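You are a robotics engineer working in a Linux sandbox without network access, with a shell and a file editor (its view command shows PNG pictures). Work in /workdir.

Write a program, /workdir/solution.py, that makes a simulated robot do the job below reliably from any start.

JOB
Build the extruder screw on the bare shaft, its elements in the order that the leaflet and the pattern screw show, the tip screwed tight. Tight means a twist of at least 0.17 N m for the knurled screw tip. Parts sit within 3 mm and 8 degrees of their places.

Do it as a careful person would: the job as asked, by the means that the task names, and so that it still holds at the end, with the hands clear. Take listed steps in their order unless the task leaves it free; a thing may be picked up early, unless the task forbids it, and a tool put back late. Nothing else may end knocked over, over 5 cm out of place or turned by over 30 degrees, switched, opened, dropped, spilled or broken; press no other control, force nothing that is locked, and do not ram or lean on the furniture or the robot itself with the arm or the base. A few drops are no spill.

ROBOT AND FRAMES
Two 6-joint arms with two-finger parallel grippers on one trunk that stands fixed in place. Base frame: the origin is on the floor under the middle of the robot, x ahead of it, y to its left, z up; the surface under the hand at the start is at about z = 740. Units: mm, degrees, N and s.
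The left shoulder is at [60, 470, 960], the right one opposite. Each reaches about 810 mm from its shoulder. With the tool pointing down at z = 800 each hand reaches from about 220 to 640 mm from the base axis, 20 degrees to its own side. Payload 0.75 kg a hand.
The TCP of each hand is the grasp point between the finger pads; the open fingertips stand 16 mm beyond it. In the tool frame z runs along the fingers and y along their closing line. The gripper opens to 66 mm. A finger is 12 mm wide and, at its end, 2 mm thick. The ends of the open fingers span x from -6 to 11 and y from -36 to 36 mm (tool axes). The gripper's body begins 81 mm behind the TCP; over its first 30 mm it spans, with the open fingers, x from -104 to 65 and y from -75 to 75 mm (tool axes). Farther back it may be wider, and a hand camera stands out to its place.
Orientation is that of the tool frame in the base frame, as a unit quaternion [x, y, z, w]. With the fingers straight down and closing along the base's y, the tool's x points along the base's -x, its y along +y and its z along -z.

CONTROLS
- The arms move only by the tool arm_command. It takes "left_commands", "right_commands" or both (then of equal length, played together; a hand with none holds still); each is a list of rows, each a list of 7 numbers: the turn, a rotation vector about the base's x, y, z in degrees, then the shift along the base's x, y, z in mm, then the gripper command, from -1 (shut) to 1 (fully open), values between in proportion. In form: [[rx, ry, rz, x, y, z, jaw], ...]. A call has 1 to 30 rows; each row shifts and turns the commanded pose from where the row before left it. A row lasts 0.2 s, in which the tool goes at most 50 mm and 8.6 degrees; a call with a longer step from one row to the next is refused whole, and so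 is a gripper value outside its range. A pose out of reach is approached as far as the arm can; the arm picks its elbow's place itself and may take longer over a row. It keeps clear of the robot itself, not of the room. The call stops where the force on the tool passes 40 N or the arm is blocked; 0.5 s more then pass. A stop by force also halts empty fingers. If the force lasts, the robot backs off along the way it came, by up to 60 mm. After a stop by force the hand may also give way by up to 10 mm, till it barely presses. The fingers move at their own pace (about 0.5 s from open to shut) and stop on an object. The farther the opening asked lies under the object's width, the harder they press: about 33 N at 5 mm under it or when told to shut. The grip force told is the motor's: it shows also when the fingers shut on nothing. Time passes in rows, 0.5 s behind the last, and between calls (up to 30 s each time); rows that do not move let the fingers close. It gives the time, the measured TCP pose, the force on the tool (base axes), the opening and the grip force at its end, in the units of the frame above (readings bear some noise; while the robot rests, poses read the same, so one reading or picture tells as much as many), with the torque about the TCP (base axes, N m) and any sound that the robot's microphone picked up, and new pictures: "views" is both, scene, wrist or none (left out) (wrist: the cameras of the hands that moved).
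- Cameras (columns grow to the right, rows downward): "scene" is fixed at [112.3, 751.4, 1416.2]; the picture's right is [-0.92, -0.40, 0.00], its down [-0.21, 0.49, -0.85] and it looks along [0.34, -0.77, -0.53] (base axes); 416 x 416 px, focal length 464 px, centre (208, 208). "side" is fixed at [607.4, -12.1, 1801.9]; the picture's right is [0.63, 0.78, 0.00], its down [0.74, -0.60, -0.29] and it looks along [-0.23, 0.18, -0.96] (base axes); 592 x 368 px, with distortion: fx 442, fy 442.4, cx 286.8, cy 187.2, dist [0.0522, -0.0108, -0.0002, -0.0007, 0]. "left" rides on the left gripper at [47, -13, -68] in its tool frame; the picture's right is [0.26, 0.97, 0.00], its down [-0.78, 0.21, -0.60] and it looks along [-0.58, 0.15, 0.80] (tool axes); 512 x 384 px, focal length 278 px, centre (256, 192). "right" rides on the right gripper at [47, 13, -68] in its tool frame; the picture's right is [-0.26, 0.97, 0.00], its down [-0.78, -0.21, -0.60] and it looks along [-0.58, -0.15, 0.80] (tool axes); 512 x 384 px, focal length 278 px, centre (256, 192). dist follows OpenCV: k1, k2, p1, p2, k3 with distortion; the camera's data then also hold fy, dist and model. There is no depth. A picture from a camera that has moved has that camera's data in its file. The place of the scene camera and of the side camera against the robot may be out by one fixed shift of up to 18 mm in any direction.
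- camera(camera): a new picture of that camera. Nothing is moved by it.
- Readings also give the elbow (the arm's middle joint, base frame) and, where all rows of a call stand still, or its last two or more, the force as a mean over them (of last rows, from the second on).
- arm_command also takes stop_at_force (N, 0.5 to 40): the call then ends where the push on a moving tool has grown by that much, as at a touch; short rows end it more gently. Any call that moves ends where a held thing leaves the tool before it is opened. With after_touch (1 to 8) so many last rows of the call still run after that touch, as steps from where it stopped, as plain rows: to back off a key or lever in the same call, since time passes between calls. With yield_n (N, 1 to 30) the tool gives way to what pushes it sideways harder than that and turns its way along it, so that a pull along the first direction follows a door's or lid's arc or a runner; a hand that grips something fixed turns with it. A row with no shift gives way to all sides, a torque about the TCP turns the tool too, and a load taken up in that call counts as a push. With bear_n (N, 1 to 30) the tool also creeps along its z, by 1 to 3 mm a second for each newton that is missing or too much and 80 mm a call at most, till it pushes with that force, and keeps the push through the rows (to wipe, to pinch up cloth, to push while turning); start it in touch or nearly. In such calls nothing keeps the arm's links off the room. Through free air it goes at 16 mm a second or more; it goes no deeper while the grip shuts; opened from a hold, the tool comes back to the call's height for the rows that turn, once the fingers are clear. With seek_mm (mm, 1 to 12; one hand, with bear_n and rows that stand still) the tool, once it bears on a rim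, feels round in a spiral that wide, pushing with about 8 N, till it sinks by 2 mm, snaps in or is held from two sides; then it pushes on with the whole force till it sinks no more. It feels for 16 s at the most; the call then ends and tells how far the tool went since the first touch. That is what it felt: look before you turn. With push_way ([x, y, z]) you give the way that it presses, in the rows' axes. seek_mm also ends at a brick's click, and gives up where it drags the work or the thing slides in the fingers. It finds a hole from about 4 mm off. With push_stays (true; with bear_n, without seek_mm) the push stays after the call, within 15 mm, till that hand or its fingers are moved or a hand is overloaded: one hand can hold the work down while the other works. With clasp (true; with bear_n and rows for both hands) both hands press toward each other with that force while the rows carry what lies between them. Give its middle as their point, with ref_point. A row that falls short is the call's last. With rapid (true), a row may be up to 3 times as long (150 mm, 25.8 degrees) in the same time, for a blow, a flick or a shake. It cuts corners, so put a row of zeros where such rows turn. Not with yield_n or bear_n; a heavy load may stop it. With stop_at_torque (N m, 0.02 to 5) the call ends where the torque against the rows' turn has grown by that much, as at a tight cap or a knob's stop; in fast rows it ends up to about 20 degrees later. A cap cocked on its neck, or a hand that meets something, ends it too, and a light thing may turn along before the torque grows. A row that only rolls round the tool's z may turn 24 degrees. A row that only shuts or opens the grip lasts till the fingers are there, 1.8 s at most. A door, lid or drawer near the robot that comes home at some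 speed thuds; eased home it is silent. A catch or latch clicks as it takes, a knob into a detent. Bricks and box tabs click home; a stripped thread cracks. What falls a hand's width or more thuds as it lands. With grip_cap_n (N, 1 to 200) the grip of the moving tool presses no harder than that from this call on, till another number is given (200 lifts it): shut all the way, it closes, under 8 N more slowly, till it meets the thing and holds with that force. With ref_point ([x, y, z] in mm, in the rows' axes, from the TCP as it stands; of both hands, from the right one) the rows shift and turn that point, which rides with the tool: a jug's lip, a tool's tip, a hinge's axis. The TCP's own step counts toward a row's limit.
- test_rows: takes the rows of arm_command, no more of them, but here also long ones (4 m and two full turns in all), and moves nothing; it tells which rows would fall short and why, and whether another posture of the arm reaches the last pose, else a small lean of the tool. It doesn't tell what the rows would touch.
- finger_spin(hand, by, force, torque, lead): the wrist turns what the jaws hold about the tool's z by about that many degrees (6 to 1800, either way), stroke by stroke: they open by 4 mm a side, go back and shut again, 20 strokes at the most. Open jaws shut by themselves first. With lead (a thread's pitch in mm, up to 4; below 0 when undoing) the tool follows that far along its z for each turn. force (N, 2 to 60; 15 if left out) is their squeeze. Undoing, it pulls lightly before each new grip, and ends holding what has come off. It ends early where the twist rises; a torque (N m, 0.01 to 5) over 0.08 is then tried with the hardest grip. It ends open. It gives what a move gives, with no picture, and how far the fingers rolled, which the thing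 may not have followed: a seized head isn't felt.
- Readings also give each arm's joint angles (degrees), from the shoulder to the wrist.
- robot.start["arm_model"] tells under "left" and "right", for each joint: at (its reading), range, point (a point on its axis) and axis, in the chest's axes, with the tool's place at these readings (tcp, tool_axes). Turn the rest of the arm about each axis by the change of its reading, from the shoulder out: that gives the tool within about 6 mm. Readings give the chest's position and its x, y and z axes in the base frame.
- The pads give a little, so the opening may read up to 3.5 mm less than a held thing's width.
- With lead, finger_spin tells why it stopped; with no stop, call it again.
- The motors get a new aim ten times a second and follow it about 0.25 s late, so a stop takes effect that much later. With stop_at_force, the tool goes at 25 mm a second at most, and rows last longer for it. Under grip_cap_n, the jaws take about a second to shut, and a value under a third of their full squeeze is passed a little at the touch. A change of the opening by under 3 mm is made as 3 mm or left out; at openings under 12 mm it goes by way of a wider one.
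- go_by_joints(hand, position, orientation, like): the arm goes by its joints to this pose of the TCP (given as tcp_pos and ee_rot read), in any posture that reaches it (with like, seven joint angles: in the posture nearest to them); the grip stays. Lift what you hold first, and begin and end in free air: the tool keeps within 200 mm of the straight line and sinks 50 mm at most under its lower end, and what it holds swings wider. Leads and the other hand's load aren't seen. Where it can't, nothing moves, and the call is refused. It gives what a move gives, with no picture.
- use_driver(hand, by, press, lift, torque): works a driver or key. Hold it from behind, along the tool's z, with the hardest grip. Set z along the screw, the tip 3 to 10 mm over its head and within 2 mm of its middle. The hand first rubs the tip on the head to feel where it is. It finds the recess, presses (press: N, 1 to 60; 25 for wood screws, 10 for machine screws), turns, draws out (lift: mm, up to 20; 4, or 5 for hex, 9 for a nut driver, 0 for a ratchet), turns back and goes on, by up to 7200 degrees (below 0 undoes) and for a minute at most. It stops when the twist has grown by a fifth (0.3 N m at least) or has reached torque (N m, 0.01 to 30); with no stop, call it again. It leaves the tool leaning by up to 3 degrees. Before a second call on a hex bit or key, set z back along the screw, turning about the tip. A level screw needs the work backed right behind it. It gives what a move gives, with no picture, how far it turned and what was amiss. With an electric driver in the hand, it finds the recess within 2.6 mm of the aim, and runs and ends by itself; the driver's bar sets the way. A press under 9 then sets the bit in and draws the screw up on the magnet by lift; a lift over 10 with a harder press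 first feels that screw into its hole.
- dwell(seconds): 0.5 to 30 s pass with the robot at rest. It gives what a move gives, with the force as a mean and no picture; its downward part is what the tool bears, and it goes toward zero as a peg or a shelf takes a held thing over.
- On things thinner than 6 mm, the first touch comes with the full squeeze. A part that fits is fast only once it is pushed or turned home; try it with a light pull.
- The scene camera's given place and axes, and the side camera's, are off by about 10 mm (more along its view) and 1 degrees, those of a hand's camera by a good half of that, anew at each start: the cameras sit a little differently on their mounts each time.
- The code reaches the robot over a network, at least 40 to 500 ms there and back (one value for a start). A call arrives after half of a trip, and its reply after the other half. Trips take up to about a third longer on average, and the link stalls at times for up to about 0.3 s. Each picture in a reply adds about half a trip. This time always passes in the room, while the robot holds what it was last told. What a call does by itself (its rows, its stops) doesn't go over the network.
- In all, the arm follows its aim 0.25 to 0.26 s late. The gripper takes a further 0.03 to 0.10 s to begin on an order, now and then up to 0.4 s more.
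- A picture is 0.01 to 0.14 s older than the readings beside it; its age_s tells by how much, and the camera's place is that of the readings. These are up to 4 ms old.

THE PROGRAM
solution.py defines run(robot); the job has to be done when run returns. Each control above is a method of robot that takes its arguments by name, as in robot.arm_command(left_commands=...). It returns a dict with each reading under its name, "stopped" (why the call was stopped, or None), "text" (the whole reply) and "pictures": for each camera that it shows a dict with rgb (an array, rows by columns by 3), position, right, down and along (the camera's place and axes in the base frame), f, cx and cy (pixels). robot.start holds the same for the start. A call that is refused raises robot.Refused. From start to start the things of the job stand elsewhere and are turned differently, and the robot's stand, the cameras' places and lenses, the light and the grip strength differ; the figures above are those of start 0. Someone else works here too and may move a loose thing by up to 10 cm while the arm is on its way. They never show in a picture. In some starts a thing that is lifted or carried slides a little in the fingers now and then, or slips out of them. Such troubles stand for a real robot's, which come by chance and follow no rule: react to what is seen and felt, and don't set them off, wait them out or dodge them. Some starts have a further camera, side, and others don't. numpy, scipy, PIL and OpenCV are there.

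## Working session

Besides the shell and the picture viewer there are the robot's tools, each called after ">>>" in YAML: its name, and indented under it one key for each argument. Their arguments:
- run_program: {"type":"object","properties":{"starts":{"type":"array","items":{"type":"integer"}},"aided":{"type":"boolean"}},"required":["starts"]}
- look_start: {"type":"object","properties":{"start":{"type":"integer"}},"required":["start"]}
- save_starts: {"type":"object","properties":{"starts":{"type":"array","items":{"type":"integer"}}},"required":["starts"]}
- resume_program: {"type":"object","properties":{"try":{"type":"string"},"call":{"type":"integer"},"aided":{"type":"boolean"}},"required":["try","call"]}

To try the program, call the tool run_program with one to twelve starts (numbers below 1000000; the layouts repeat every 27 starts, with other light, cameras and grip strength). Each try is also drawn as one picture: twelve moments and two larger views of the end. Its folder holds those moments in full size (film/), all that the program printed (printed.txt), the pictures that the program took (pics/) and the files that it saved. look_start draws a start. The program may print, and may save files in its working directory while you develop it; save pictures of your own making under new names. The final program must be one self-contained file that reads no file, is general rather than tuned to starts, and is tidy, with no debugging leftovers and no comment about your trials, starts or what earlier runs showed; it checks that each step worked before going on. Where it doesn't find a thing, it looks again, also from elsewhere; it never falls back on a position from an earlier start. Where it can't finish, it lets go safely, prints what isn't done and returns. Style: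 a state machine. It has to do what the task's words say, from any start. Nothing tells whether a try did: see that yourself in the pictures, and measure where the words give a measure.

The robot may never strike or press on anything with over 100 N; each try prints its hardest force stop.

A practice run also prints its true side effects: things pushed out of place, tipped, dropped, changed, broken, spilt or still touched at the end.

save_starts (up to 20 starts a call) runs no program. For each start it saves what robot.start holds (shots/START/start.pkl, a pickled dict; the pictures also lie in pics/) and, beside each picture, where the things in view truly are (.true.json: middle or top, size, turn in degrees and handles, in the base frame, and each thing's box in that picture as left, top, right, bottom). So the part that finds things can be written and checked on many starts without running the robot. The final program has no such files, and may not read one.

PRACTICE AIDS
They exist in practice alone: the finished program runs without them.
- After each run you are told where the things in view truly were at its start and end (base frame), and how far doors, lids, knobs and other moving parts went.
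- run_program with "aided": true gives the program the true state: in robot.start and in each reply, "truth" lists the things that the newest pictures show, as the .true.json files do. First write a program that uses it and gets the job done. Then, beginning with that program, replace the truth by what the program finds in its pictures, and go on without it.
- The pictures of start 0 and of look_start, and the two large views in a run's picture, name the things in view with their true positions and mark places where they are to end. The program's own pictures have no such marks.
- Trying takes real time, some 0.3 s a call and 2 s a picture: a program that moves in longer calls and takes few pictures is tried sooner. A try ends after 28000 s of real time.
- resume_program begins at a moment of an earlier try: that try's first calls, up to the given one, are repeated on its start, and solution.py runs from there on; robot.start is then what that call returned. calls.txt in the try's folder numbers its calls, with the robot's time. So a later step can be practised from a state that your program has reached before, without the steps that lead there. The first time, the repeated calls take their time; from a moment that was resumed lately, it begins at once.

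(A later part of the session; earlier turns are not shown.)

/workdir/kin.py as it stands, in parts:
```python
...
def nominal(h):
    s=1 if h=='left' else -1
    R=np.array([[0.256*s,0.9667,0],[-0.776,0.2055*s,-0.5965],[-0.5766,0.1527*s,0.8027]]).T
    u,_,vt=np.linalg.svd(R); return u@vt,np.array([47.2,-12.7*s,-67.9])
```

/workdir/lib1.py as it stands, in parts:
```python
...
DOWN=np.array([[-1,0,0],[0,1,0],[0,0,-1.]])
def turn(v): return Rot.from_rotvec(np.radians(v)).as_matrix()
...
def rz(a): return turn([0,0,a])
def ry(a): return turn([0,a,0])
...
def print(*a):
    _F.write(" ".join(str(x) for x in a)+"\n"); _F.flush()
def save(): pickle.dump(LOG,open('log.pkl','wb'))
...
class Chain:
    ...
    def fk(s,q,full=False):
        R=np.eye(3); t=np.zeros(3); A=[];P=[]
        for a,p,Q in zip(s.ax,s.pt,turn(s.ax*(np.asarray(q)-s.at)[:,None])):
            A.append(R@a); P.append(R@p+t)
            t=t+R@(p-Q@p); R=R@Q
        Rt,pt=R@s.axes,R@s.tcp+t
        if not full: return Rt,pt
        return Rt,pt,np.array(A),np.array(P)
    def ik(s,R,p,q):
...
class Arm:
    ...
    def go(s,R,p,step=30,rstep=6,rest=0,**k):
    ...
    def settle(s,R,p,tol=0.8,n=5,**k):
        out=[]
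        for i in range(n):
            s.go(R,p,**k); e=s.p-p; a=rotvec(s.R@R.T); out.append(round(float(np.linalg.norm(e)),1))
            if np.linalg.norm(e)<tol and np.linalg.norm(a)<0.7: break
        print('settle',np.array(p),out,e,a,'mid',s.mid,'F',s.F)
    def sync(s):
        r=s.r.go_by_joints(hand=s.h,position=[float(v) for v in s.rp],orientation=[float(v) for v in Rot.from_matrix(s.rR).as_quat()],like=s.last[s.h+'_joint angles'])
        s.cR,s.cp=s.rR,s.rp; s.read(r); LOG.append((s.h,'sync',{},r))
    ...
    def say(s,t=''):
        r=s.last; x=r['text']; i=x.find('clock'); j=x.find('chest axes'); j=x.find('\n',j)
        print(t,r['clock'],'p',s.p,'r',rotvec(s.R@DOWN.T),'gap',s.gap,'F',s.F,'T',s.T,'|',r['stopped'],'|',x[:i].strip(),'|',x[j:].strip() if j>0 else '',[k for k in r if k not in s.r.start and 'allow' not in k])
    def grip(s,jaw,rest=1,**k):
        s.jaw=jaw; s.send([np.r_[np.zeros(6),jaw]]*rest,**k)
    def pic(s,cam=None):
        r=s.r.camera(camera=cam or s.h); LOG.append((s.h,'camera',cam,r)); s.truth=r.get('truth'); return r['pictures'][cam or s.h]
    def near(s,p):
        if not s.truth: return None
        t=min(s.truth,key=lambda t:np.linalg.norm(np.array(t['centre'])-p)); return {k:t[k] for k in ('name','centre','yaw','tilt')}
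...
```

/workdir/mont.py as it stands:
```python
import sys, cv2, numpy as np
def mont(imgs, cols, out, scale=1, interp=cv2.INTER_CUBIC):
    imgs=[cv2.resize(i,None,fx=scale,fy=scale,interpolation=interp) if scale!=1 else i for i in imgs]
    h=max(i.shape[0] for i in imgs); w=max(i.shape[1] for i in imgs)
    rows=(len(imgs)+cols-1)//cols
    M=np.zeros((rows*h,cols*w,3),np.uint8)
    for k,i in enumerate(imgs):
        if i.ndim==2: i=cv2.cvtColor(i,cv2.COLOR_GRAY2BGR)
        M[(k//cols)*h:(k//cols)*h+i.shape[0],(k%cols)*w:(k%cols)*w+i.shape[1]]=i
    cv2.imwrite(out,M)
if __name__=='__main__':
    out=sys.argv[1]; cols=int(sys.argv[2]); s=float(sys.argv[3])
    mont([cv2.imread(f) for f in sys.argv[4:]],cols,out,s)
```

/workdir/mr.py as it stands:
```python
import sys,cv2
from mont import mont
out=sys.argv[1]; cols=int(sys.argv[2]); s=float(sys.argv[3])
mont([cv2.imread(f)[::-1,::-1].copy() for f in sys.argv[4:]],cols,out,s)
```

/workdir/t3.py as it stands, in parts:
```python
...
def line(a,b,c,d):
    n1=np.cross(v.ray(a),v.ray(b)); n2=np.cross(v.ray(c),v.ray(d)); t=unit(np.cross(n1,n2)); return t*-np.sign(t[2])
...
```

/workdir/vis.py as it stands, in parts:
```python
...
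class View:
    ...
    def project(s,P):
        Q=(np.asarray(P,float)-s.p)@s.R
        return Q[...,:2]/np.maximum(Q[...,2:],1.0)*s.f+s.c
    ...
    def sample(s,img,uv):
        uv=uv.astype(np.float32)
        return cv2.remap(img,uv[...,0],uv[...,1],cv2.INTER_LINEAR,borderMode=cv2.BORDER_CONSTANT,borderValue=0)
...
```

View /workdir/tmp/a.png

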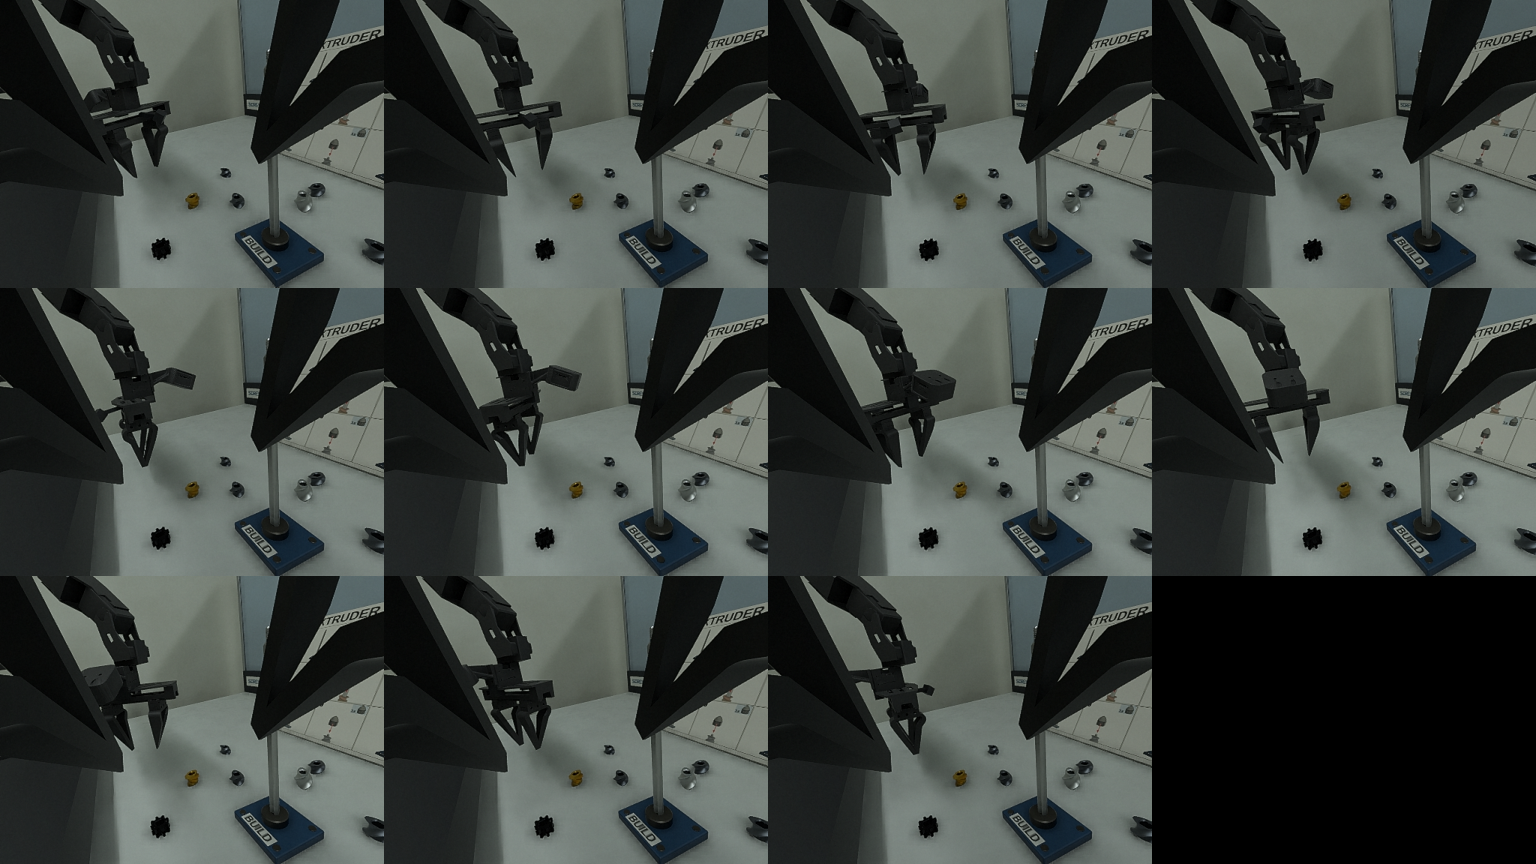

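View /workdir/tmp/b.png

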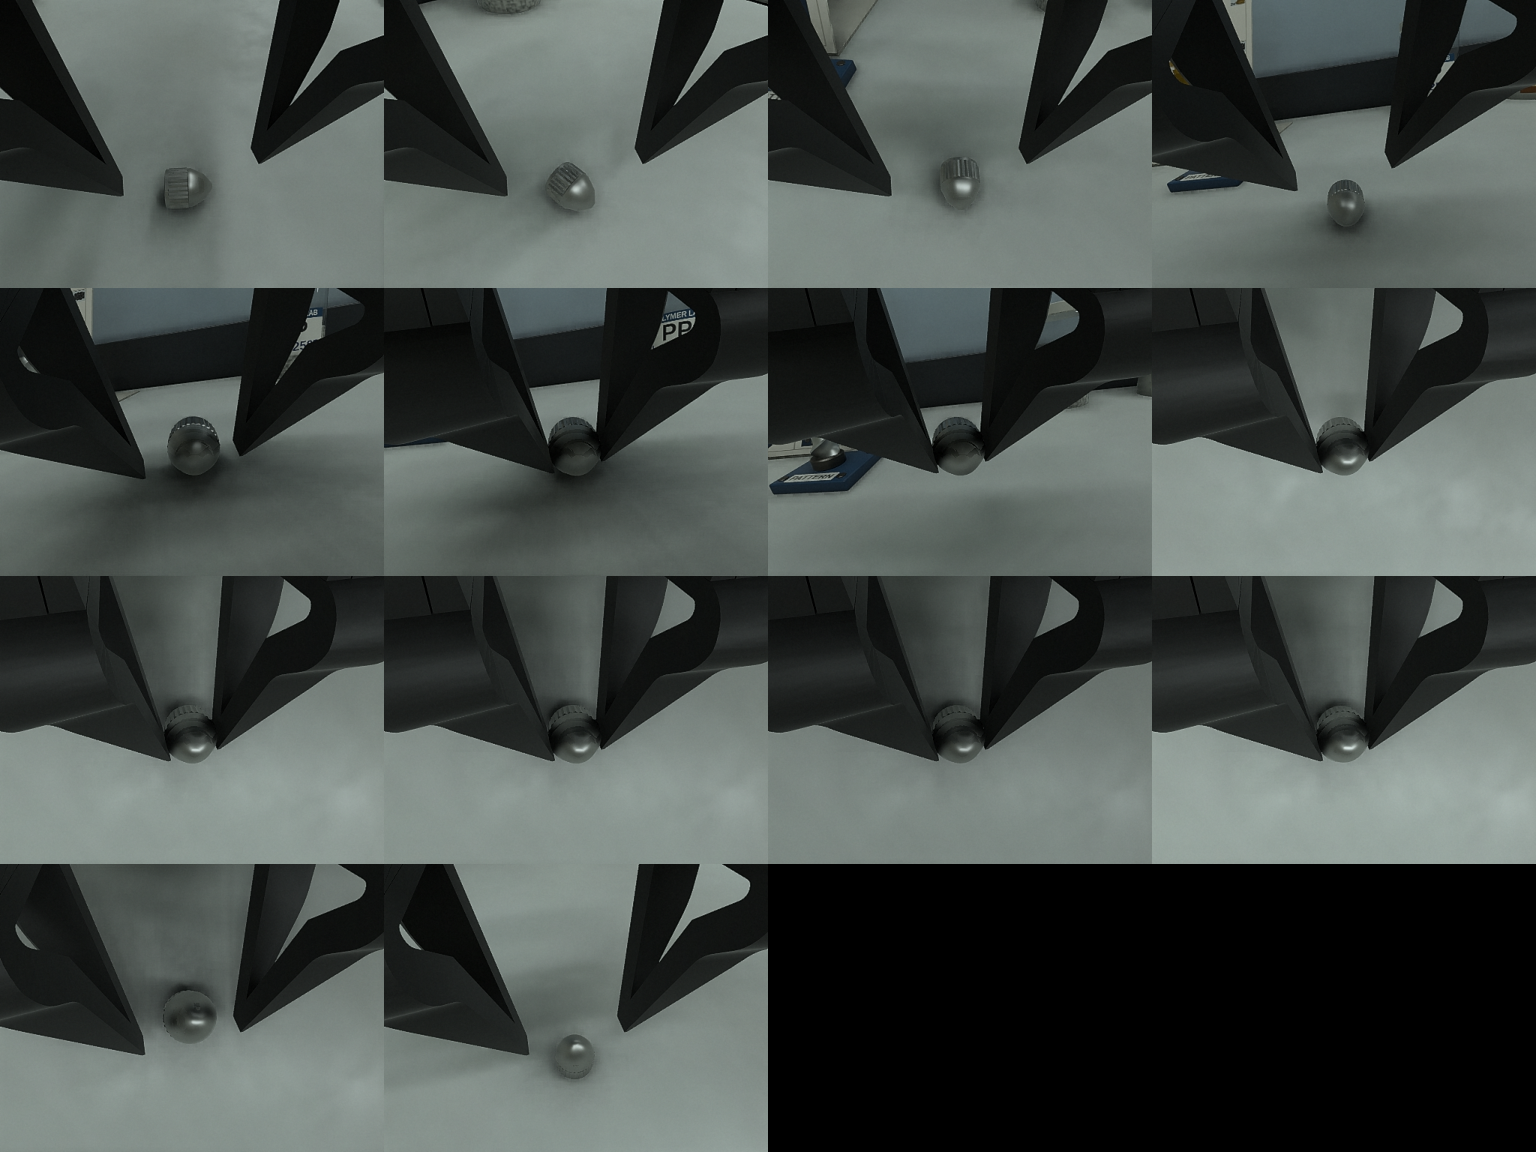

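```bash
cd /workdir
cat > t11.py <<'EOF'
from vis import *
from kin import *
from mont import mont
import pickle
G,X=pickle.load(open('fingers.pkl','rb'))
DQ={'left':[1.4,.74,-.73,-4.45,.79,.19],'right':[1.96,.19,.15,-5.08,-1.08,5.03]}
st=pickle.load(open('shots/0/start.pkl','rb')); CH={h:Chain(st['arm_model'][h],np.array([0,0,960.])) for h in DQ}
def true(h,r):
    q=CH[h].ik(Rot.from_quat(r[h+'_ee_rot']).as_matrix(),np.array(r[h+'_tcp_pos']),np.array(r[h+'_joint angles'])[[0,1,3,4,5,6]]); return CH[h].fk(q+DQ[h])
def views(run,hand):
    out=[]
    Rn,pn=nominal(hand); x=X[1] if hand=='right' else X[0]+[.15,.15,0,-1.76,0,.27]; Rc=turn(x[:3])@Rn; pc=pn+x[3:]
    for h,rows,k,r in pickle.load(open(f'runs/{run}/log.pkl','rb')):
        if not(isinstance(rows,str) and rows=='camera'): last=r; continue
        if k not in (None,hand) or h!=hand: continue
        v=View(r['pictures'][h]); R,p=true(h,last); v.R=R@Rc; v.p=p+R@pc; v.last=last; v.truth=r.get('truth'); v.tool=(R,p); out.append(v)
    return out
def rect(v,org,ex,ey,w,h,s,g=2.2,step=20):
    u,w_=np.meshgrid((np.arange(int(w*s))-w*s/2)/s,(np.arange(int(h*s))-h*s/2)/s)
    uv=v.project(org+u[...,None]*ex+w_[...,None]*ey); im=v.sample(v.rgb,uv)[...,::-1]
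    im=np.clip(255*(im/255*g)**.7,0,255).astype(np.uint8); o=im.copy()
    for k in range(-400,400,step):
        c=(0,0,255) if k%(5*step)==0 else (0,255,255)
        cv2.line(o,(int(w*s/2+k*s),0),(int(w*s/2+k*s),2000),c); cv2.line(o,(0,int(h*s/2+k*s)),(2000,int(h*s/2+k*s)),c)
    return cv2.addWeighted(im,.75,o,.25,0)
if __name__=='__main__':
    V=views('011_start0','right'); ims=[]
    for i,ax,off in ((4,0,0),(10,0,0),(1,1,[20,0,0]),(7,1,[-80,0,0])):
        R,p=true('left',V[i].last); ims.append(rect(V[i],p+R@(np.array([0,0,-100])+off),R[:,ax],R[:,2],280,280,2.5))
    mont(ims,2,'tmp/a.png')
EOF
python3 t11.py; tail -3 runs/011_start0/calls.txt
cat > ex9.py <<'EOF'
S=np.array([390,100.])
def run(robot):
    A=Arm(robot,'right',DQ['right']); L=Arm(robot,'left',DQ['left']); A.sync(); L.sync()
    try:
        A.pic(); t=A.near(A.p); print(t); c=np.array([381,-258,740.])
        A.settle(DOWN,c+[0,0,45]); A.settle(DOWN,c+[0,0,19],step=8); A.grip(-1); off=c-A.p; A.say('grip'); A.pic(); print(A.near(A.p),off)
        A.go(DOWN,[330,-200,1050]); A.go(DOWN,[*S,1050]); A.pic(); print(A.near(A.p),A.p,A.q)
        L.go(rz(-90)@ry(-50)@DOWN,[390,300,1020]);
        P=np.r_[S,0]-off
        A.settle(DOWN,P+[0,0,985],step=10); A.pic(); L.pic(); print(A.near(A.p),A.p)
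        for z in (981,978,975,972,969,966):
            A.go(DOWN,P+[0,0,z]); A.say('down'); A.pic(); L.pic(); print(A.near(A.p))
    finally: save()
EOF
cat lib1.py ex9.py > solution.py
```

```text
69 83.5 s arm_command
70 85.7 s arm_command
71 85.8 s camera
```

>>> resume_program:
  try: "011_start0"
  call: 70
  aided: true

```text
start 0: the program ran to its end; ended at 131 s after 41 calls; force stops 0; side effects: es tip is still touched; picture: runs/012_start0/film.png
truly, at the start (base frame, mm): feed element middle [485.0, 143.0, 752.0], turned -129.0 degrees; feed element middle [300.0, 29.0, 752.0], turned 28.0 degrees; metering element middle [443.0, 315.0, 748.0], turned -72.0 degrees; kneading block middle [337.0, 249.0, 750.0], turned 27.0 degrees; kneading block middle [227.0, 26.0, 750.0], turned 66.0 degrees; reverse element middle [366.0, -90.0, 746.0], turned 53.0 degrees; feed element middle [403.0, -23.0, 752.0], turned -144.0 degrees; metering element middle [404.0, 208.0, 748.0], turned -106.0 degrees; toothed mixer middle [258.0, 171.0, 747.0], turned 8.0 degrees; metering element middle [476.0, 37.0, 748.0], turned 91.0 degrees; metering element middle [533.0, 159.0, 748.0], turned -173.0 degrees; knurled screw tip middle [474.0, -197.0, 752.0], turned -162.0 degrees
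truly, at the end (base frame, mm): feed element middle [485.0, 143.0, 752.0], turned -129.0 degrees; feed element middle [300.0, 29.0, 752.0], turned 28.0 degrees; metering element middle [443.0, 315.0, 748.0], turned -72.0 degrees; kneading block middle [337.0, 249.0, 750.0], turned 27.0 degrees; kneading block middle [227.0, 26.0, 750.0], turned 66.0 degrees; reverse element middle [366.0, -90.0, 746.0], turned 53.0 degrees; feed element middle [403.0, -23.0, 752.0], turned -144.0 degrees; metering element middle [404.0, 208.0, 748.0], turned -106.0 degrees; toothed mixer middle [258.0, 171.0, 747.0], turned 8.0 degrees; metering element middle [476.0, 37.0, 748.0], turned 91.0 degrees; metering element middle [533.0, 159.0, 748.0], turned -173.0 degrees; knurled screw tip middle [346.0, 26.0, 942.0], turned 14.0 degrees; leaflet middle [716.0, 162.0, 873.0], turned -89.0 degrees
```

View /workdir/tmp/a.png

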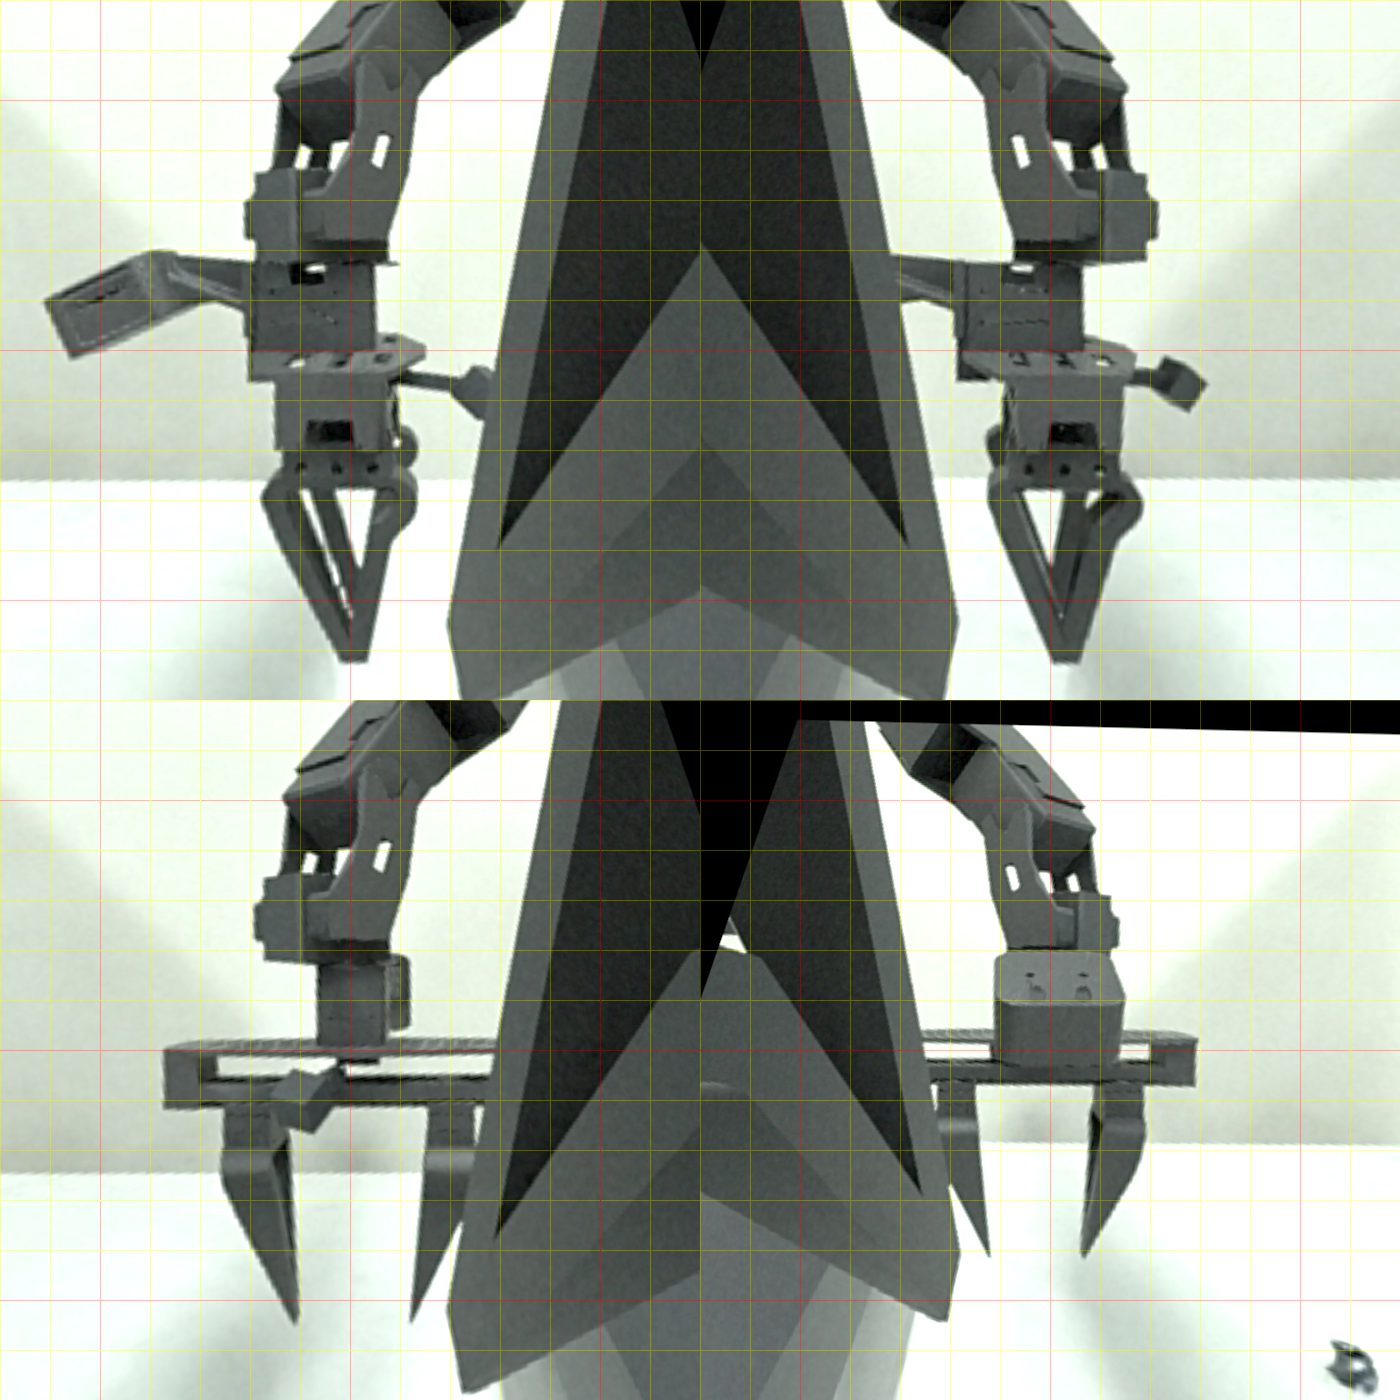

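```bash
cd /workdir
cut -c1-330 runs/012_start0/out.txt
```

```text
{'name': 'knurled screw tip', 'centre': [381.0, -258.0, 754.0], 'yaw': 15.0, 'tilt': 0}
settle [ 381. -258.  785.] [8.8, 0.8, 0.8, 1.1, 2.2] [ 2.14  0.29 -0.12] [-0.34 -0.24 -0.06] mid [-0.02  1.05  0.09 -0.14  0.17  0.01] F [-7.8 -4.2  1.3]
settle [ 381. -258.  759.] [1.3, 0.7] [ 0.09 -0.28 -0.62] [ 0.22 -0.04 -0.04] mid [-0.15  1.03  0.1   0.46  0.07 -0.55] F [-2.7 -0.8  3.4]
grip 95.8 p [ 381.88 -257.89  758.41] r [ 0.24 -0.27  0.08] gap 22.9 F [-4.1 -1.9  2.7] T [ 0.13 -0.24 -0.05] | None |  |  ['left_mean force', 'right_mean force']
{'name': 'knurled screw tip', 'centre': [382.0, -257.0, 755.0], 'yaw': 14.0, 'tilt': 0} [ -0.88  -0.11 -18.41]
{'name': 'knurled screw tip', 'centre': [333.0, 10.0, 999.0], 'yaw': 14.0, 'tilt': 0} [ 333.92    8.07 1004.14] [ 58.28  49.27  22.09   4.95 109.54  54.92]
settle [ 390.88  100.11 1003.41] [104.2, 109.0, 96.1, 98.8, 125.3] [-52.2  -92.6  -66.33] [-6.45  3.66 -0.02] mid [ 0.04  2.09 -8.29  0.1   1.37  0.02] F [-2.8 -5.2 -3.1]
{'name': 'knurled screw tip', 'centre': [338.0, 8.0, 932.0], 'yaw': 14.0, 'tilt': 8} [338.68   7.51 937.08]
down 121.7 p [338.58   8.07 927.45] r [-5.81  3.37 -0.  ] gap 22.9 F [12.5 20.3  0.8] T [-0.24  0.08 -0.01] | None |  |  []
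{'name': 'knurled screw tip', 'centre': [338.0, 9.0, 922.0], 'yaw': 14.0, 'tilt': 7}
down 123.6 p [330.47  -4.15 917.94] r [-8.22  4.66  0.11] gap 22.9 F [ 7.8 10.9 -2.5] T [-0.2   0.03  0.01] | None |  |  []
{'name': 'knurled screw tip', 'centre': [330.0, -3.0, 913.0], 'yaw': 14.0, 'tilt': 10}
down 125.5 p [330.56  -2.64 921.37] r [-6.57  3.94 -0.08] gap 22.9 F [12.9 21.5  1.1] T [-0.14  0.16  0.05] | None |  |  []
{'name': 'knurled screw tip', 'centre': [330.0, -1.0, 916.0], 'yaw': 14.0, 'tilt': 8}
down 127.5 p [347.19  23.5  961.31] r [-0.21 -0.18  0.09] gap 22.9 F [ 1.7  3.4 -4.2] T [-0.25  0.11  0.01] | None |  |  []
{'name': 'knurled screw tip', 'centre': [346.0, 24.0, 956.0], 'yaw': 14.0, 'tilt': 0}
down 129.2 p [346.89  24.76 958.13] r [-0.11  0.04  0.14] gap 22.9 F [-0.3 -1.8  1.1] T [-0.02 -0.04  0.05] | None |  |  []
{'name': 'knurled screw tip', 'centre': [346.0, 25.0, 952.0], 'yaw': 14.0, 'tilt': 0}
down 130.9 p [346.87  24.8  947.87] r [-0.85  0.41  0.08] gap 22.9 F [-2.8 -4.8 -1.4] T [-0.03  0.03  0.04] | None |  |  []
{'name': 'knurled screw tip', 'centre': [346.0, 26.0, 942.0], 'yaw': 14.0, 'tilt': 1}
```

View /workdir/runs/012_start0/film.png

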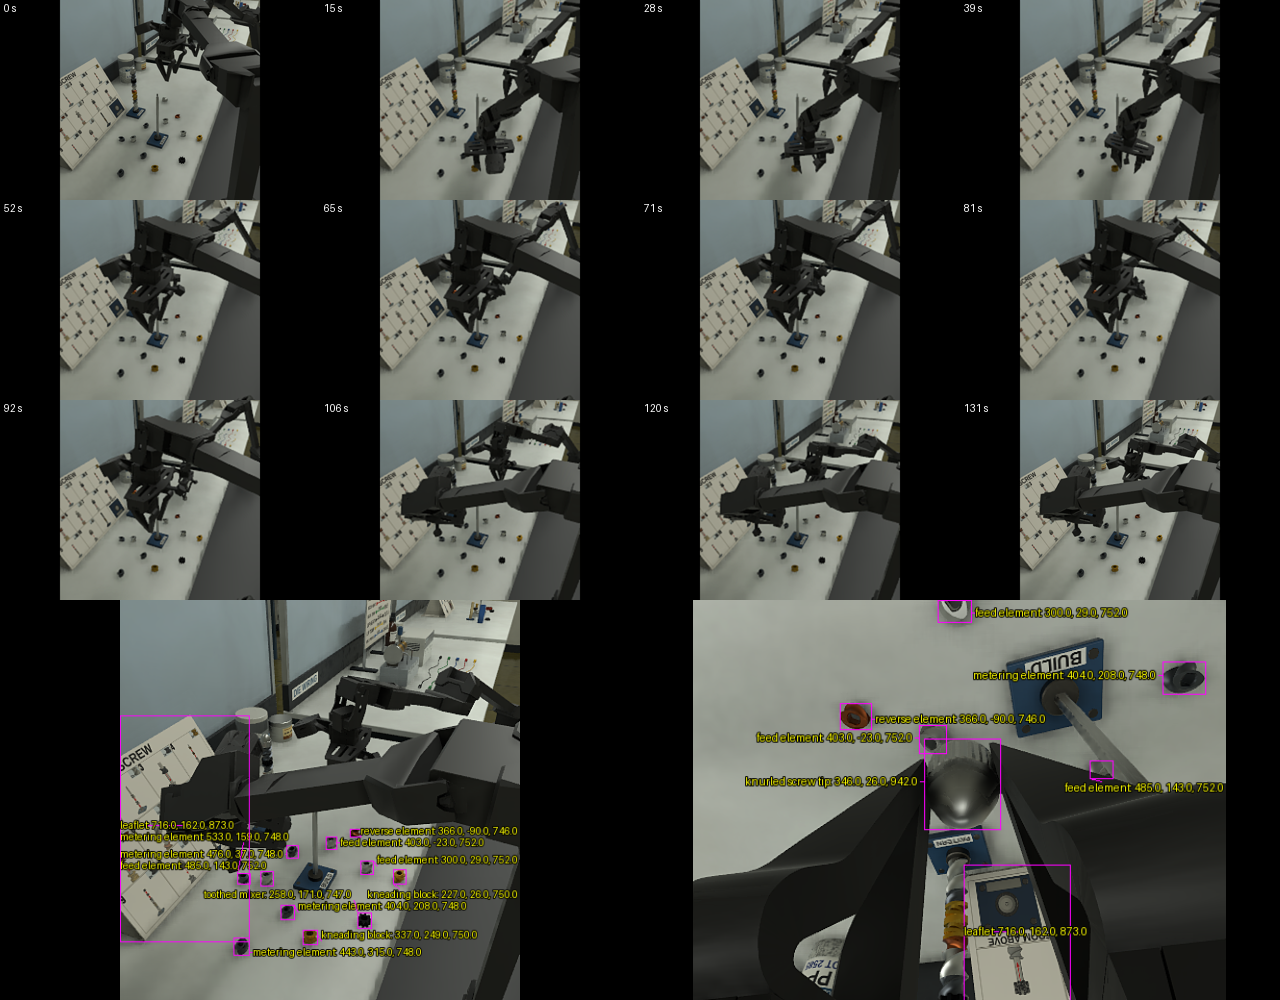

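```bash
cd /workdir && cat > t12.py <<'EOF'
import json,glob,pickle,numpy as np,cv2
np.set_printoptions(precision=0,suppress=True,linewidth=200)
ALL=pickle.load(open('layouts.pkl','rb'))
for s in range(27):
    d=pickle.load(open(f'shots/{s}/start.pkl','rb'))
    out=[]
    C=np.array([t['centre'][:2] for t in ALL[s] if 'leaf' not in t['name']]).mean(0)
    for cam,p in d['pictures'].items():
        rgb=p['rgb'].astype(np.float32)+8; b=(rgb[...,2]/rgb[...,0]>1.8)&(rgb[...,2]>25)
        v,u=np.nonzero(b); r=np.array(p['along'])+np.outer((u-p['cx'])/p['f'],p['right'])+np.outer((v-p['cy'])/p['f'],p['down'])
        P=(p['position']+r*((750-p['position'][2])/r[:,2:]))[:,:2]
        P=P[np.linalg.norm(P-C,axis=1)<140]
        if len(P)>30: out.append(np.median(P,0))
    S=np.median(out,0) if out else C*np.nan
    sh=np.array([d['arm_model'][h]['point'][1] for h in('left','right')])+d['chest position']
    print(s,sh[0],sh[1],S,np.linalg.norm(sh[:,:2]-S,axis=1),d['left_tcp_pos'],d['right_tcp_pos'],list(d['pictures']))
EOF
python3 t12.py
```

```text
0 [ 60. 470. 960.] [  60. -470.  960.] [374.  95.] [489. 647.] [302.9, 182.9, 1117.4] [283.9, -52.0, 1116.6] ['scene', 'right', 'left', 'side']
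1 [ 60. 470. 960.] [  60. -470.  960.] [399. 172.] [451. 726.] [306.1, 352.8, 1118.5] [300.7, -470.5, 1157.0] ['scene', 'right', 'left', 'side']
2 [ 60. 470. 960.] [  60. -470.  960.] [492.  39.] [610. 667.] [284.7, 49.6, 1116.4] [303.3, -181.7, 1117.5] ['scene', 'right', 'left', 'side']
3 [ 60. 470. 960.] [  60. -470.  960.] [411.  64.] [537. 639.] [306.7, 176.7, 1118.0] [277.5, -79.4, 1116.4] ['scene', 'right', 'left', 'side']
4 [ 60. 470. 960.] [  60. -470.  960.] [383. -66.] [626. 517.] [264.2, 117.9, 1117.5] [271.9, -97.0, 1117.2] ['scene', 'right', 'left', 'side']
5 [ 60. 470. 960.] [  60. -470.  960.] [437. 120.] [514. 700.] [284.1, 210.5, 1143.5] [280.9, -67.4, 1116.7] ['scene', 'right', 'left', 'side']
6 [ 60. 470. 960.] [  60. -470.  960.] [498. -10.] [650. 635.] [297.8, 190.7, 1144.2] [279.0, -75.3, 1117.2] ['scene', 'right', 'left', 'side']
7 [ 60. 470. 960.] [  60. -470.  960.] [494.  11.] [632. 648.] [265.2, 115.9, 1117.5] [258.8, -127.6, 1117.6] ['scene', 'right', 'left', 'side']
8 [ 60. 470. 960.] [  60. -470.  960.] [392. -84.] [646. 509.] [397.0, 470.2, 1111.8] [290.1, -201.5, 1117.6] ['scene', 'right', 'left', 'side']
9 [ 60. 470. 960.] [  60. -470.  960.] [402. -52.] [624. 541.] [303.0, 183.2, 1154.3] [284.1, -54.1, 1116.8] ['scene', 'right', 'left', 'side']
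10 [ 60. 470. 960.] [  60. -470.  960.] [ 418. -125.] [695. 497.] [300.5, 469.6, 1157.1] [299.8, -291.6, 1158.3] ['scene', 'right', 'left', 'side']
11 [ 60. 470. 960.] [  60. -470.  960.] [390.  -6.] [579. 569.] [324.6, 264.0, 1117.9] [275.7, -84.1, 1116.5] ['scene', 'right', 'left', 'side']
12 [ 60. 470. 960.] [  60. -470.  960.] [352.   1.] [552. 554.] [284.6, 48.3, 1116.2] [261.6, -123.4, 1117.6] ['scene', 'right', 'left', 'side']
13 [ 60. 470. 960.] [  60. -470.  960.] [441.  93.] [535. 680.] [299.0, 189.9, 1141.8] [300.9, -470.6, 1157.1] ['scene', 'right', 'left', 'side']
14 [ 60. 470. 960.] [  60. -470.  960.] [467. -63.] [671. 576.] [277.1, 80.4, 1116.7] [257.7, -131.0, 1117.8] ['scene', 'right', 'left', 'side']
15 [ 60. 470. 960.] [  60. -470.  960.] [469. -24.] [641. 606.] [312.7, 164.7, 1117.2] [262.0, -121.8, 1117.1] ['scene', 'right', 'left', 'side']
16 [ 60. 470. 960.] [  60. -470.  960.] [402.  -5.] [586. 577.] [295.1, 195.3, 1139.6] [286.4, -39.5, 1118.4] ['scene', 'right', 'left', 'side']
17 [ 60. 470. 960.] [  60. -470.  960.] [399. -54.] [624. 537.] [272.1, 97.5, 1116.6] [313.2, -164.3, 1117.2] ['scene', 'right', 'left', 'side']
18 [ 60. 470. 960.] [  60. -470.  960.] [485.  25.] [615. 652.] [275.3, 223.1, 1148.0] [300.7, -470.8, 1157.0] ['scene', 'right', 'left', 'side']
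19 [ 60. 470. 960.] [  60. -470.  960.] [484.   5.] [629. 636.] [293.9, 197.4, 1117.6] [284.7, -47.8, 1115.9] ['scene', 'right', 'left', 'side']
20 [ 60. 470. 960.] [  60. -470.  960.] [390. 116.] [484. 673.] [300.9, 186.1, 1118.0] [301.0, -470.5, 1157.4] ['scene', 'right', 'left', 'side']
21 [ 60. 470. 960.] [  60. -470.  960.] [421.  54.] [551. 636.] [329.3, 258.3, 1117.7] [300.8, -469.5, 1157.0] ['scene', 'right', 'left', 'side']
22 [ 60. 470. 960.] [  60. -470.  960.] [ 398. -193.] [744. 437.] [282.0, 62.5, 1116.0] [255.7, -134.7, 1146.1] ['scene', 'right', 'left', 'side']
23 [ 60. 470. 960.] [  60. -470.  960.] [448. 167.] [492. 745.] [320.7, 268.5, 1117.8] [283.8, -55.6, 1116.6] ['scene', 'right', 'left', 'side']
24 [ 60. 470. 960.] [  60. -470.  960.] [450.  -3.] [613. 608.] [313.6, 163.0, 1117.0] [282.6, -60.9, 1116.6] ['scene', 'right', 'left', 'side']
25 [ 60. 470. 960.] [  60. -470.  960.] [480. -14.] [641. 620.] [279.9, 72.7, 1116.7] [307.4, -175.2, 1117.1] ['scene', 'right', 'left', 'side']
26 [ 60. 470. 960.] [  60. -470.  960.] [ 405. -111.] [675. 497.] [284.1, 52.7, 1116.3] [300.1, -187.4, 1118.1] ['scene', 'right', 'left', 'side']
```

```bash
cd /workdir
cat > ex9.py <<'EOF'
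S=np.array([390,100.])
def run(robot):
    A=Arm(robot,'right',DQ['right']); L=Arm(robot,'left',DQ['left']); A.sync(); L.sync()
    try:
        c=np.array([381,-258,740.]); A.go(DOWN,c+[0,0,45])
        A.settle(DOWN,c+[0,0,45],n=2); A.settle(DOWN,c+[0,0,19],step=8); A.grip(-1); A.go(DOWN,c+[0,0,80])
        c=np.array([235,-45,740.]); A.go(DOWN,c+[0,0,80]); A.settle(DOWN,c+[0,0,19],step=10,n=2); A.grip(0.4); A.go(DOWN,c+[0,0,80]); A.pic(); t=A.near(A.p); print(t); c[:2]=t['centre'][:2]
        A.go(DOWN,[250,-150,1000]); A.go(rz(80)@ry(-55)@DOWN,[360,-60,1010])
        A=L; A.jaw=0.4; R=rz(-60)@DOWN
        A.go(R,[300,100,1060]); A.go(R,[250,-10,1000]); A.go(R,c+[0,0,80]); A.settle(R,c+[0,0,45],n=2); A.settle(R,c+[0,0,19],step=8); A.grip(-1); off=R.T@(c-A.p); A.pic(); print(A.near(A.p),off,A.p)
        A.go(R,[250,-10,1030]); R=rz(110)@DOWN; A.go(DOWN,[*S,1040]); A.go(R,[*S,1040]); A.pic(); print(A.near(A.p),A.p,A.q)
        P=np.r_[S,0]-R@off
        A.settle(R,P+[0,0,985],step=10); A.pic(); print(A.near(A.p),A.p)
        d=np.r_[S-A.near(A.p)['centre'][:2],0]; P+=d
        A.settle(R,P+[0,0,983],step=10); A.pic(); print(A.near(A.p),A.p); A.pic('right')
        for z in (981,978,975,972,969):
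            A.go(R,P+[0,0,z]); A.say('down'); A.pic('right'); print(A.near(A.p))
    finally: save()
EOF
cat lib1.py ex9.py > solution.py
```

```text
(no output)
```

>>> resume_program:
  try: "011_start0"
  call: 70
  aided: true

```text
start 0: the program ran to its end; ended at 148 s after 57 calls; force stops 5, the hardest at 40 N; side effects: es tip is still touched; picture: runs/013_start0/film.png
truly, at the start (base frame, mm): feed element middle [485.0, 143.0, 752.0], turned -129.0 degrees; feed element middle [300.0, 29.0, 752.0], turned 28.0 degrees; metering element middle [443.0, 315.0, 748.0], turned -72.0 degrees; kneading block middle [337.0, 249.0, 750.0], turned 27.0 degrees; kneading block middle [227.0, 26.0, 750.0], turned 66.0 degrees; reverse element middle [366.0, -90.0, 746.0], turned 53.0 degrees; feed element middle [403.0, -23.0, 752.0], turned -144.0 degrees; metering element middle [404.0, 208.0, 748.0], turned -106.0 degrees; toothed mixer middle [258.0, 171.0, 747.0], turned 8.0 degrees; metering element middle [476.0, 37.0, 748.0], turned 91.0 degrees; metering element middle [533.0, 159.0, 748.0], turned -173.0 degrees; knurled screw tip middle [474.0, -197.0, 752.0], turned -162.0 degrees
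truly, at the end (base frame, mm): feed element middle [485.0, 143.0, 752.0], turned -129.0 degrees; feed element middle [300.0, 29.0, 752.0], turned 28.0 degrees; metering element middle [443.0, 315.0, 748.0], turned -72.0 degrees; kneading block middle [337.0, 249.0, 750.0], turned 27.0 degrees; kneading block middle [227.0, 26.0, 750.0], turned 66.0 degrees; reverse element middle [366.0, -90.0, 746.0], turned 53.0 degrees; feed element middle [403.0, -23.0, 752.0], turned -144.0 degrees; metering element middle [404.0, 208.0, 748.0], turned -106.0 degrees; toothed mixer middle [258.0, 171.0, 747.0], turned 8.0 degrees; metering element middle [476.0, 37.0, 748.0], turned 91.0 degrees; metering element middle [533.0, 159.0, 748.0], turned -173.0 degrees; knurled screw tip middle [239.0, -40.0, 755.0], turned 15.0 degrees; leaflet middle [716.0, 162.0, 873.0], turned -89.0 degrees
```

```bash
cd /workdir && cut -c1-330 runs/013_start0/out.txt; tail -2 runs/013_start0/calls.txt; python3 mr.py tmp/a.png 3 1 $(ls runs/013_start0/pics/*right.png | tail -6) $(ls runs/013_start0/pics/*left.png | tail -3)
```

```text
settle [ 381. -258.  785.] [1.1, 2.7] [2.2  1.   1.23] [ 0.24 -0.42 -0.06] mid [ 0.04  0.78  0.26 -0.01 -0.13  0.18] F [-4.4 -2.7  3.2]
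settle [ 381. -258.  759.] [1.5, 2.0, 0.8] [-0.57  0.14 -0.54] [0.08 0.17 0.06] mid [ 0.04  1.02  0.47  0.21  0.14 -0.35] F [ 2.1  0.9 -5. ]
settle [235. -45. 759.] [2.5, 3.1] [1.79 1.94 1.72] [ 0.7  -0.19 -0.1 ] mid [ 0.02  0.8   0.15 -0.   -0.08 -0.28] F [ 4.   8.9 -2. ]
{'name': 'knurled screw tip', 'centre': [238.0, -41.0, 754.0], 'yaw': 15.0, 'tilt': 0}
!! stopped in row 7 (left hand): the force on the tool passed its limit at 40 N (the readings are from after the stop) (hand on the other arm); the commanded pose is now the measured one []
!! stopped in row 6 (left hand): the force on the tool passed its limit at 40 N (the readings are from after the stop) (hand on the other arm); the commanded pose is now the measured one []
!! stopped in row 5 (left hand): the force on the tool passed its limit at 40 N (the readings are from after the stop) (hand on the other arm); the commanded pose is now the measured one []
settle [238. -41. 785.] [127.2, 85.0] [ 22.06 -24.19  78.48] [-9.15 -3.77  1.93] mid [ 0.03  0.86  0.89 -0.03 -0.07 -0.05] F [ 0.2 -1.3  1.4]
!! stopped in row 14 (left hand): the force on the tool passed its limit at 40 N (the readings are from after the stop) (hand on the other arm); the commanded pose is now the measured one []
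!! stopped in row 5 (left hand): the force on the tool passed its limit at 40 N (the readings are from after the stop) (hand on the other arm); the commanded pose is now the measured one ["left hand out of reach, approached as far as the arm can: row 4 (row 4: the arm would meet the robot's body; short by 3.0 mm and 0.0 degrees)
!! None ["left hand out of reach, approached as far as the arm can: row 5 (row 5: the arm would meet the robot's body; short by 7.0 mm and 1.0 degrees)"]
!! None ["left hand out of reach, approached as far as the arm can: row 1 (row 1: the arm would meet the robot's body; short by 39.0 mm and 5.0 degrees)"]
settle [238. -41. 759.] [88.3, 72.5, 67.8, 7.4, 7.5] [-2.94  5.22 -4.55] [ 0.98  0.97 -0.98] mid [ 0.17 -4.59 -1.21 -0.67 -1.75 -0.05] F [ 2.1 -7.7  8.6]
{'name': 'knurled screw tip', 'centre': [239.0, -41.0, 755.0], 'yaw': 14.0, 'tilt': 0} [-6.04  0.03 14.35] [234.95 -35.78 754.35]
!! None ["left hand out of reach, approached as far as the arm can: row 1 (row 1: the arm would meet the robot's body; short by 35.0 mm and 7.0 degrees)"]
!! None ["left hand out of reach, approached as far as the arm can: row 1 (row 1: the arm would meet the robot's body; short by 21.0 mm and 5.0 degrees)"]
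!! None ["left hand out of reach, approached as far as the arm can: row 1 (row 1: the arm would meet the robot's body; short by 23.0 mm and 5.0 degrees)"]
{'name': 'knurled screw tip', 'centre': [239.0, -41.0, 755.0], 'yaw': 14.0, 'tilt': 0} [234.93 -35.68 754.32] [69.26 51.84 66.16  5.21 62.42  9.24]
!! None ["left hand out of reach, approached as far as the arm can: row 1 (row 1: the arm would meet the robot's body; short by 24.0 mm and 5.0 degrees)"]
!! None ["left hand out of reach, approached as far as the arm can: row 1 (row 1: the arm would meet the robot's body; short by 23.0 mm and 5.0 degrees)"]
!! None ["left hand out of reach, approached as far as the arm can: row 1 (row 1: the arm would meet the robot's body; short by 24.0 mm and 5.0 degrees)"]
!! None ["left hand out of reach, approached as far as the arm can: row 1 (row 1: the arm would meet the robot's body; short by 23.0 mm and 5.0 degrees)"]
!! None ["left hand out of reach, approached as far as the arm can: row 1 (row 1: the arm would meet the robot's body; short by 23.0 mm and 5.0 degrees)"]
settle [392.09  94.33 999.35] [318.8, 318.7, 318.7, 318.8, 318.8] [-157.25 -129.94 -244.98] [  -1.18    1.47 -170.73] mid [ 0.17 -4.59 -1.21 -0.67 -1.75 -0.05] F [ 2.4 -4.4  8.6]
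{'name': 'knurled screw tip', 'centre': [239.0, -41.0, 755.0], 'yaw': 14.0, 'tilt': 0} [234.84 -35.61 754.36]
!! None ["left hand out of reach, approached as far as the arm can: row 1 (row 1: the arm would meet the robot's body; short by 25.0 mm and 4.0 degrees)"]
!! None ["left hand out of reach, approached as far as the arm can: row 1 (row 1: the arm would meet the robot's body; short by 25.0 mm and 4.0 degrees)"]
!! None ["left hand out of reach, approached as far as the arm can: row 1 (row 1: the arm would meet the robot's body; short by 25.0 mm and 4.0 degrees)"]
!! None ["left hand out of reach, approached as far as the arm can: row 1 (row 1: the arm would meet the robot's body; short by 25.0 mm and 4.0 degrees)"]
!! None ["left hand out of reach, approached as far as the arm can: row 1 (row 1: the arm would meet the robot's body; short by 25.0 mm and 4.0 degrees)"]
settle [543.09 235.33 997.35] [476.9, 476.9, 476.9, 476.9, 476.9] [-308.25 -270.84 -242.98] [  -1.18    1.46 -170.57] mid [ 0.17 -4.59 -1.21 -0.67 -1.75 -0.05] F [ 1.7 -4.6  9.6]
{'name': 'knurled screw tip', 'centre': [239.0, -41.0, 755.0], 'yaw': 14.0, 'tilt': 0} [234.84 -35.51 754.36]
!! None ["left hand out of reach, approached as far as the arm can: row 1 (row 1: the arm would meet the robot's body; short by 25.0 mm and 5.0 degrees)"]
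down 143.6 p [234.84 -35.41 754.36] r [  0.37   1.27 -60.58] gap 22.0 F [ 2.1 -3.2  9.3] T [-0.03  0.67 -0.04] | None |  | stops so far: 5, the hardest at 40 N ['left hand out of reach, approached as far as the arm can', 'stops so far']
{'name': 'knurled screw tip', 'centre': [239.0, -41.0, 755.0], 'yaw': 15.0, 'tilt': 0}
!! None ["left hand out of reach, approached as far as the arm can: row 1 (row 1: the arm would meet the robot's body; short by 25.0 mm and 5.0 degrees)"]
down 144.5 p [234.84 -35.41 754.46] r [  0.37   1.27 -60.58] gap 22.0 F [ 0.2 -3.7  8.5] T [-0.05  0.65 -0.02] | None |  | stops so far: 5, the hardest at 40 N ['left hand out of reach, approached as far as the arm can', 'stops so far']
{'name': 'knurled screw tip', 'centre': [239.0, -40.0, 755.0], 'yaw': 15.0, 'tilt': 0}
!! None ["left hand out of reach, approached as far as the arm can: row 1 (row 1: the arm would meet the robot's body; short by 25.0 mm and 5.0 degrees)"]
down 145.5 p [234.84 -35.41 754.46] r [  0.37   1.27 -60.58] gap 22.0 F [ 1.7 -2.4  8.1] T [-0.03  0.64  0.04] | None |  | stops so far: 5, the hardest at 40 N ['left hand out of reach, approached as far as the arm can', 'stops so far']
{'name': 'knurled screw tip', 'centre': [239.0, -40.0, 755.0], 'yaw': 15.0, 'tilt': 0}
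!! None ["left hand out of reach, approached as far as the arm can: row 1 (row 1: the arm would meet the robot's body; short by 25.0 mm and 5.0 degrees)"]
down 146.5 p [234.84 -35.41 754.46] r [  0.37   1.27 -60.58] gap 22.0 F [ 1.4 -2.8  8.5] T [-0.06  0.67 -0.02] | None |  | stops so far: 5, the hardest at 40 N ['left hand out of reach, approached as far as the arm can', 'stops so far']
{'name': 'knurled screw tip', 'centre': [239.0, -40.0, 755.0], 'yaw': 15.0, 'tilt': 0}
!! None ["left hand out of reach, approached as far as the arm can: row 1 (row 1: the arm would meet the robot's body; short by 25.0 mm and 5.0 degrees)"]
down 147.5 p [234.84 -35.41 754.46] r [  0.37   1.27 -60.58] gap 22.0 F [ 0.9 -2.2  7.8] T [-0.07  0.63  0.  ] | None |  | stops so far: 5, the hardest at 40 N ['left hand out of reach, approached as far as the arm can', 'stops so far']
{'name': 'knurled screw tip', 'centre': [239.0, -40.0, 755.0], 'yaw': 15.0, 'tilt': 0}
126 147.5 s arm_command
127 147.6 s camera
```

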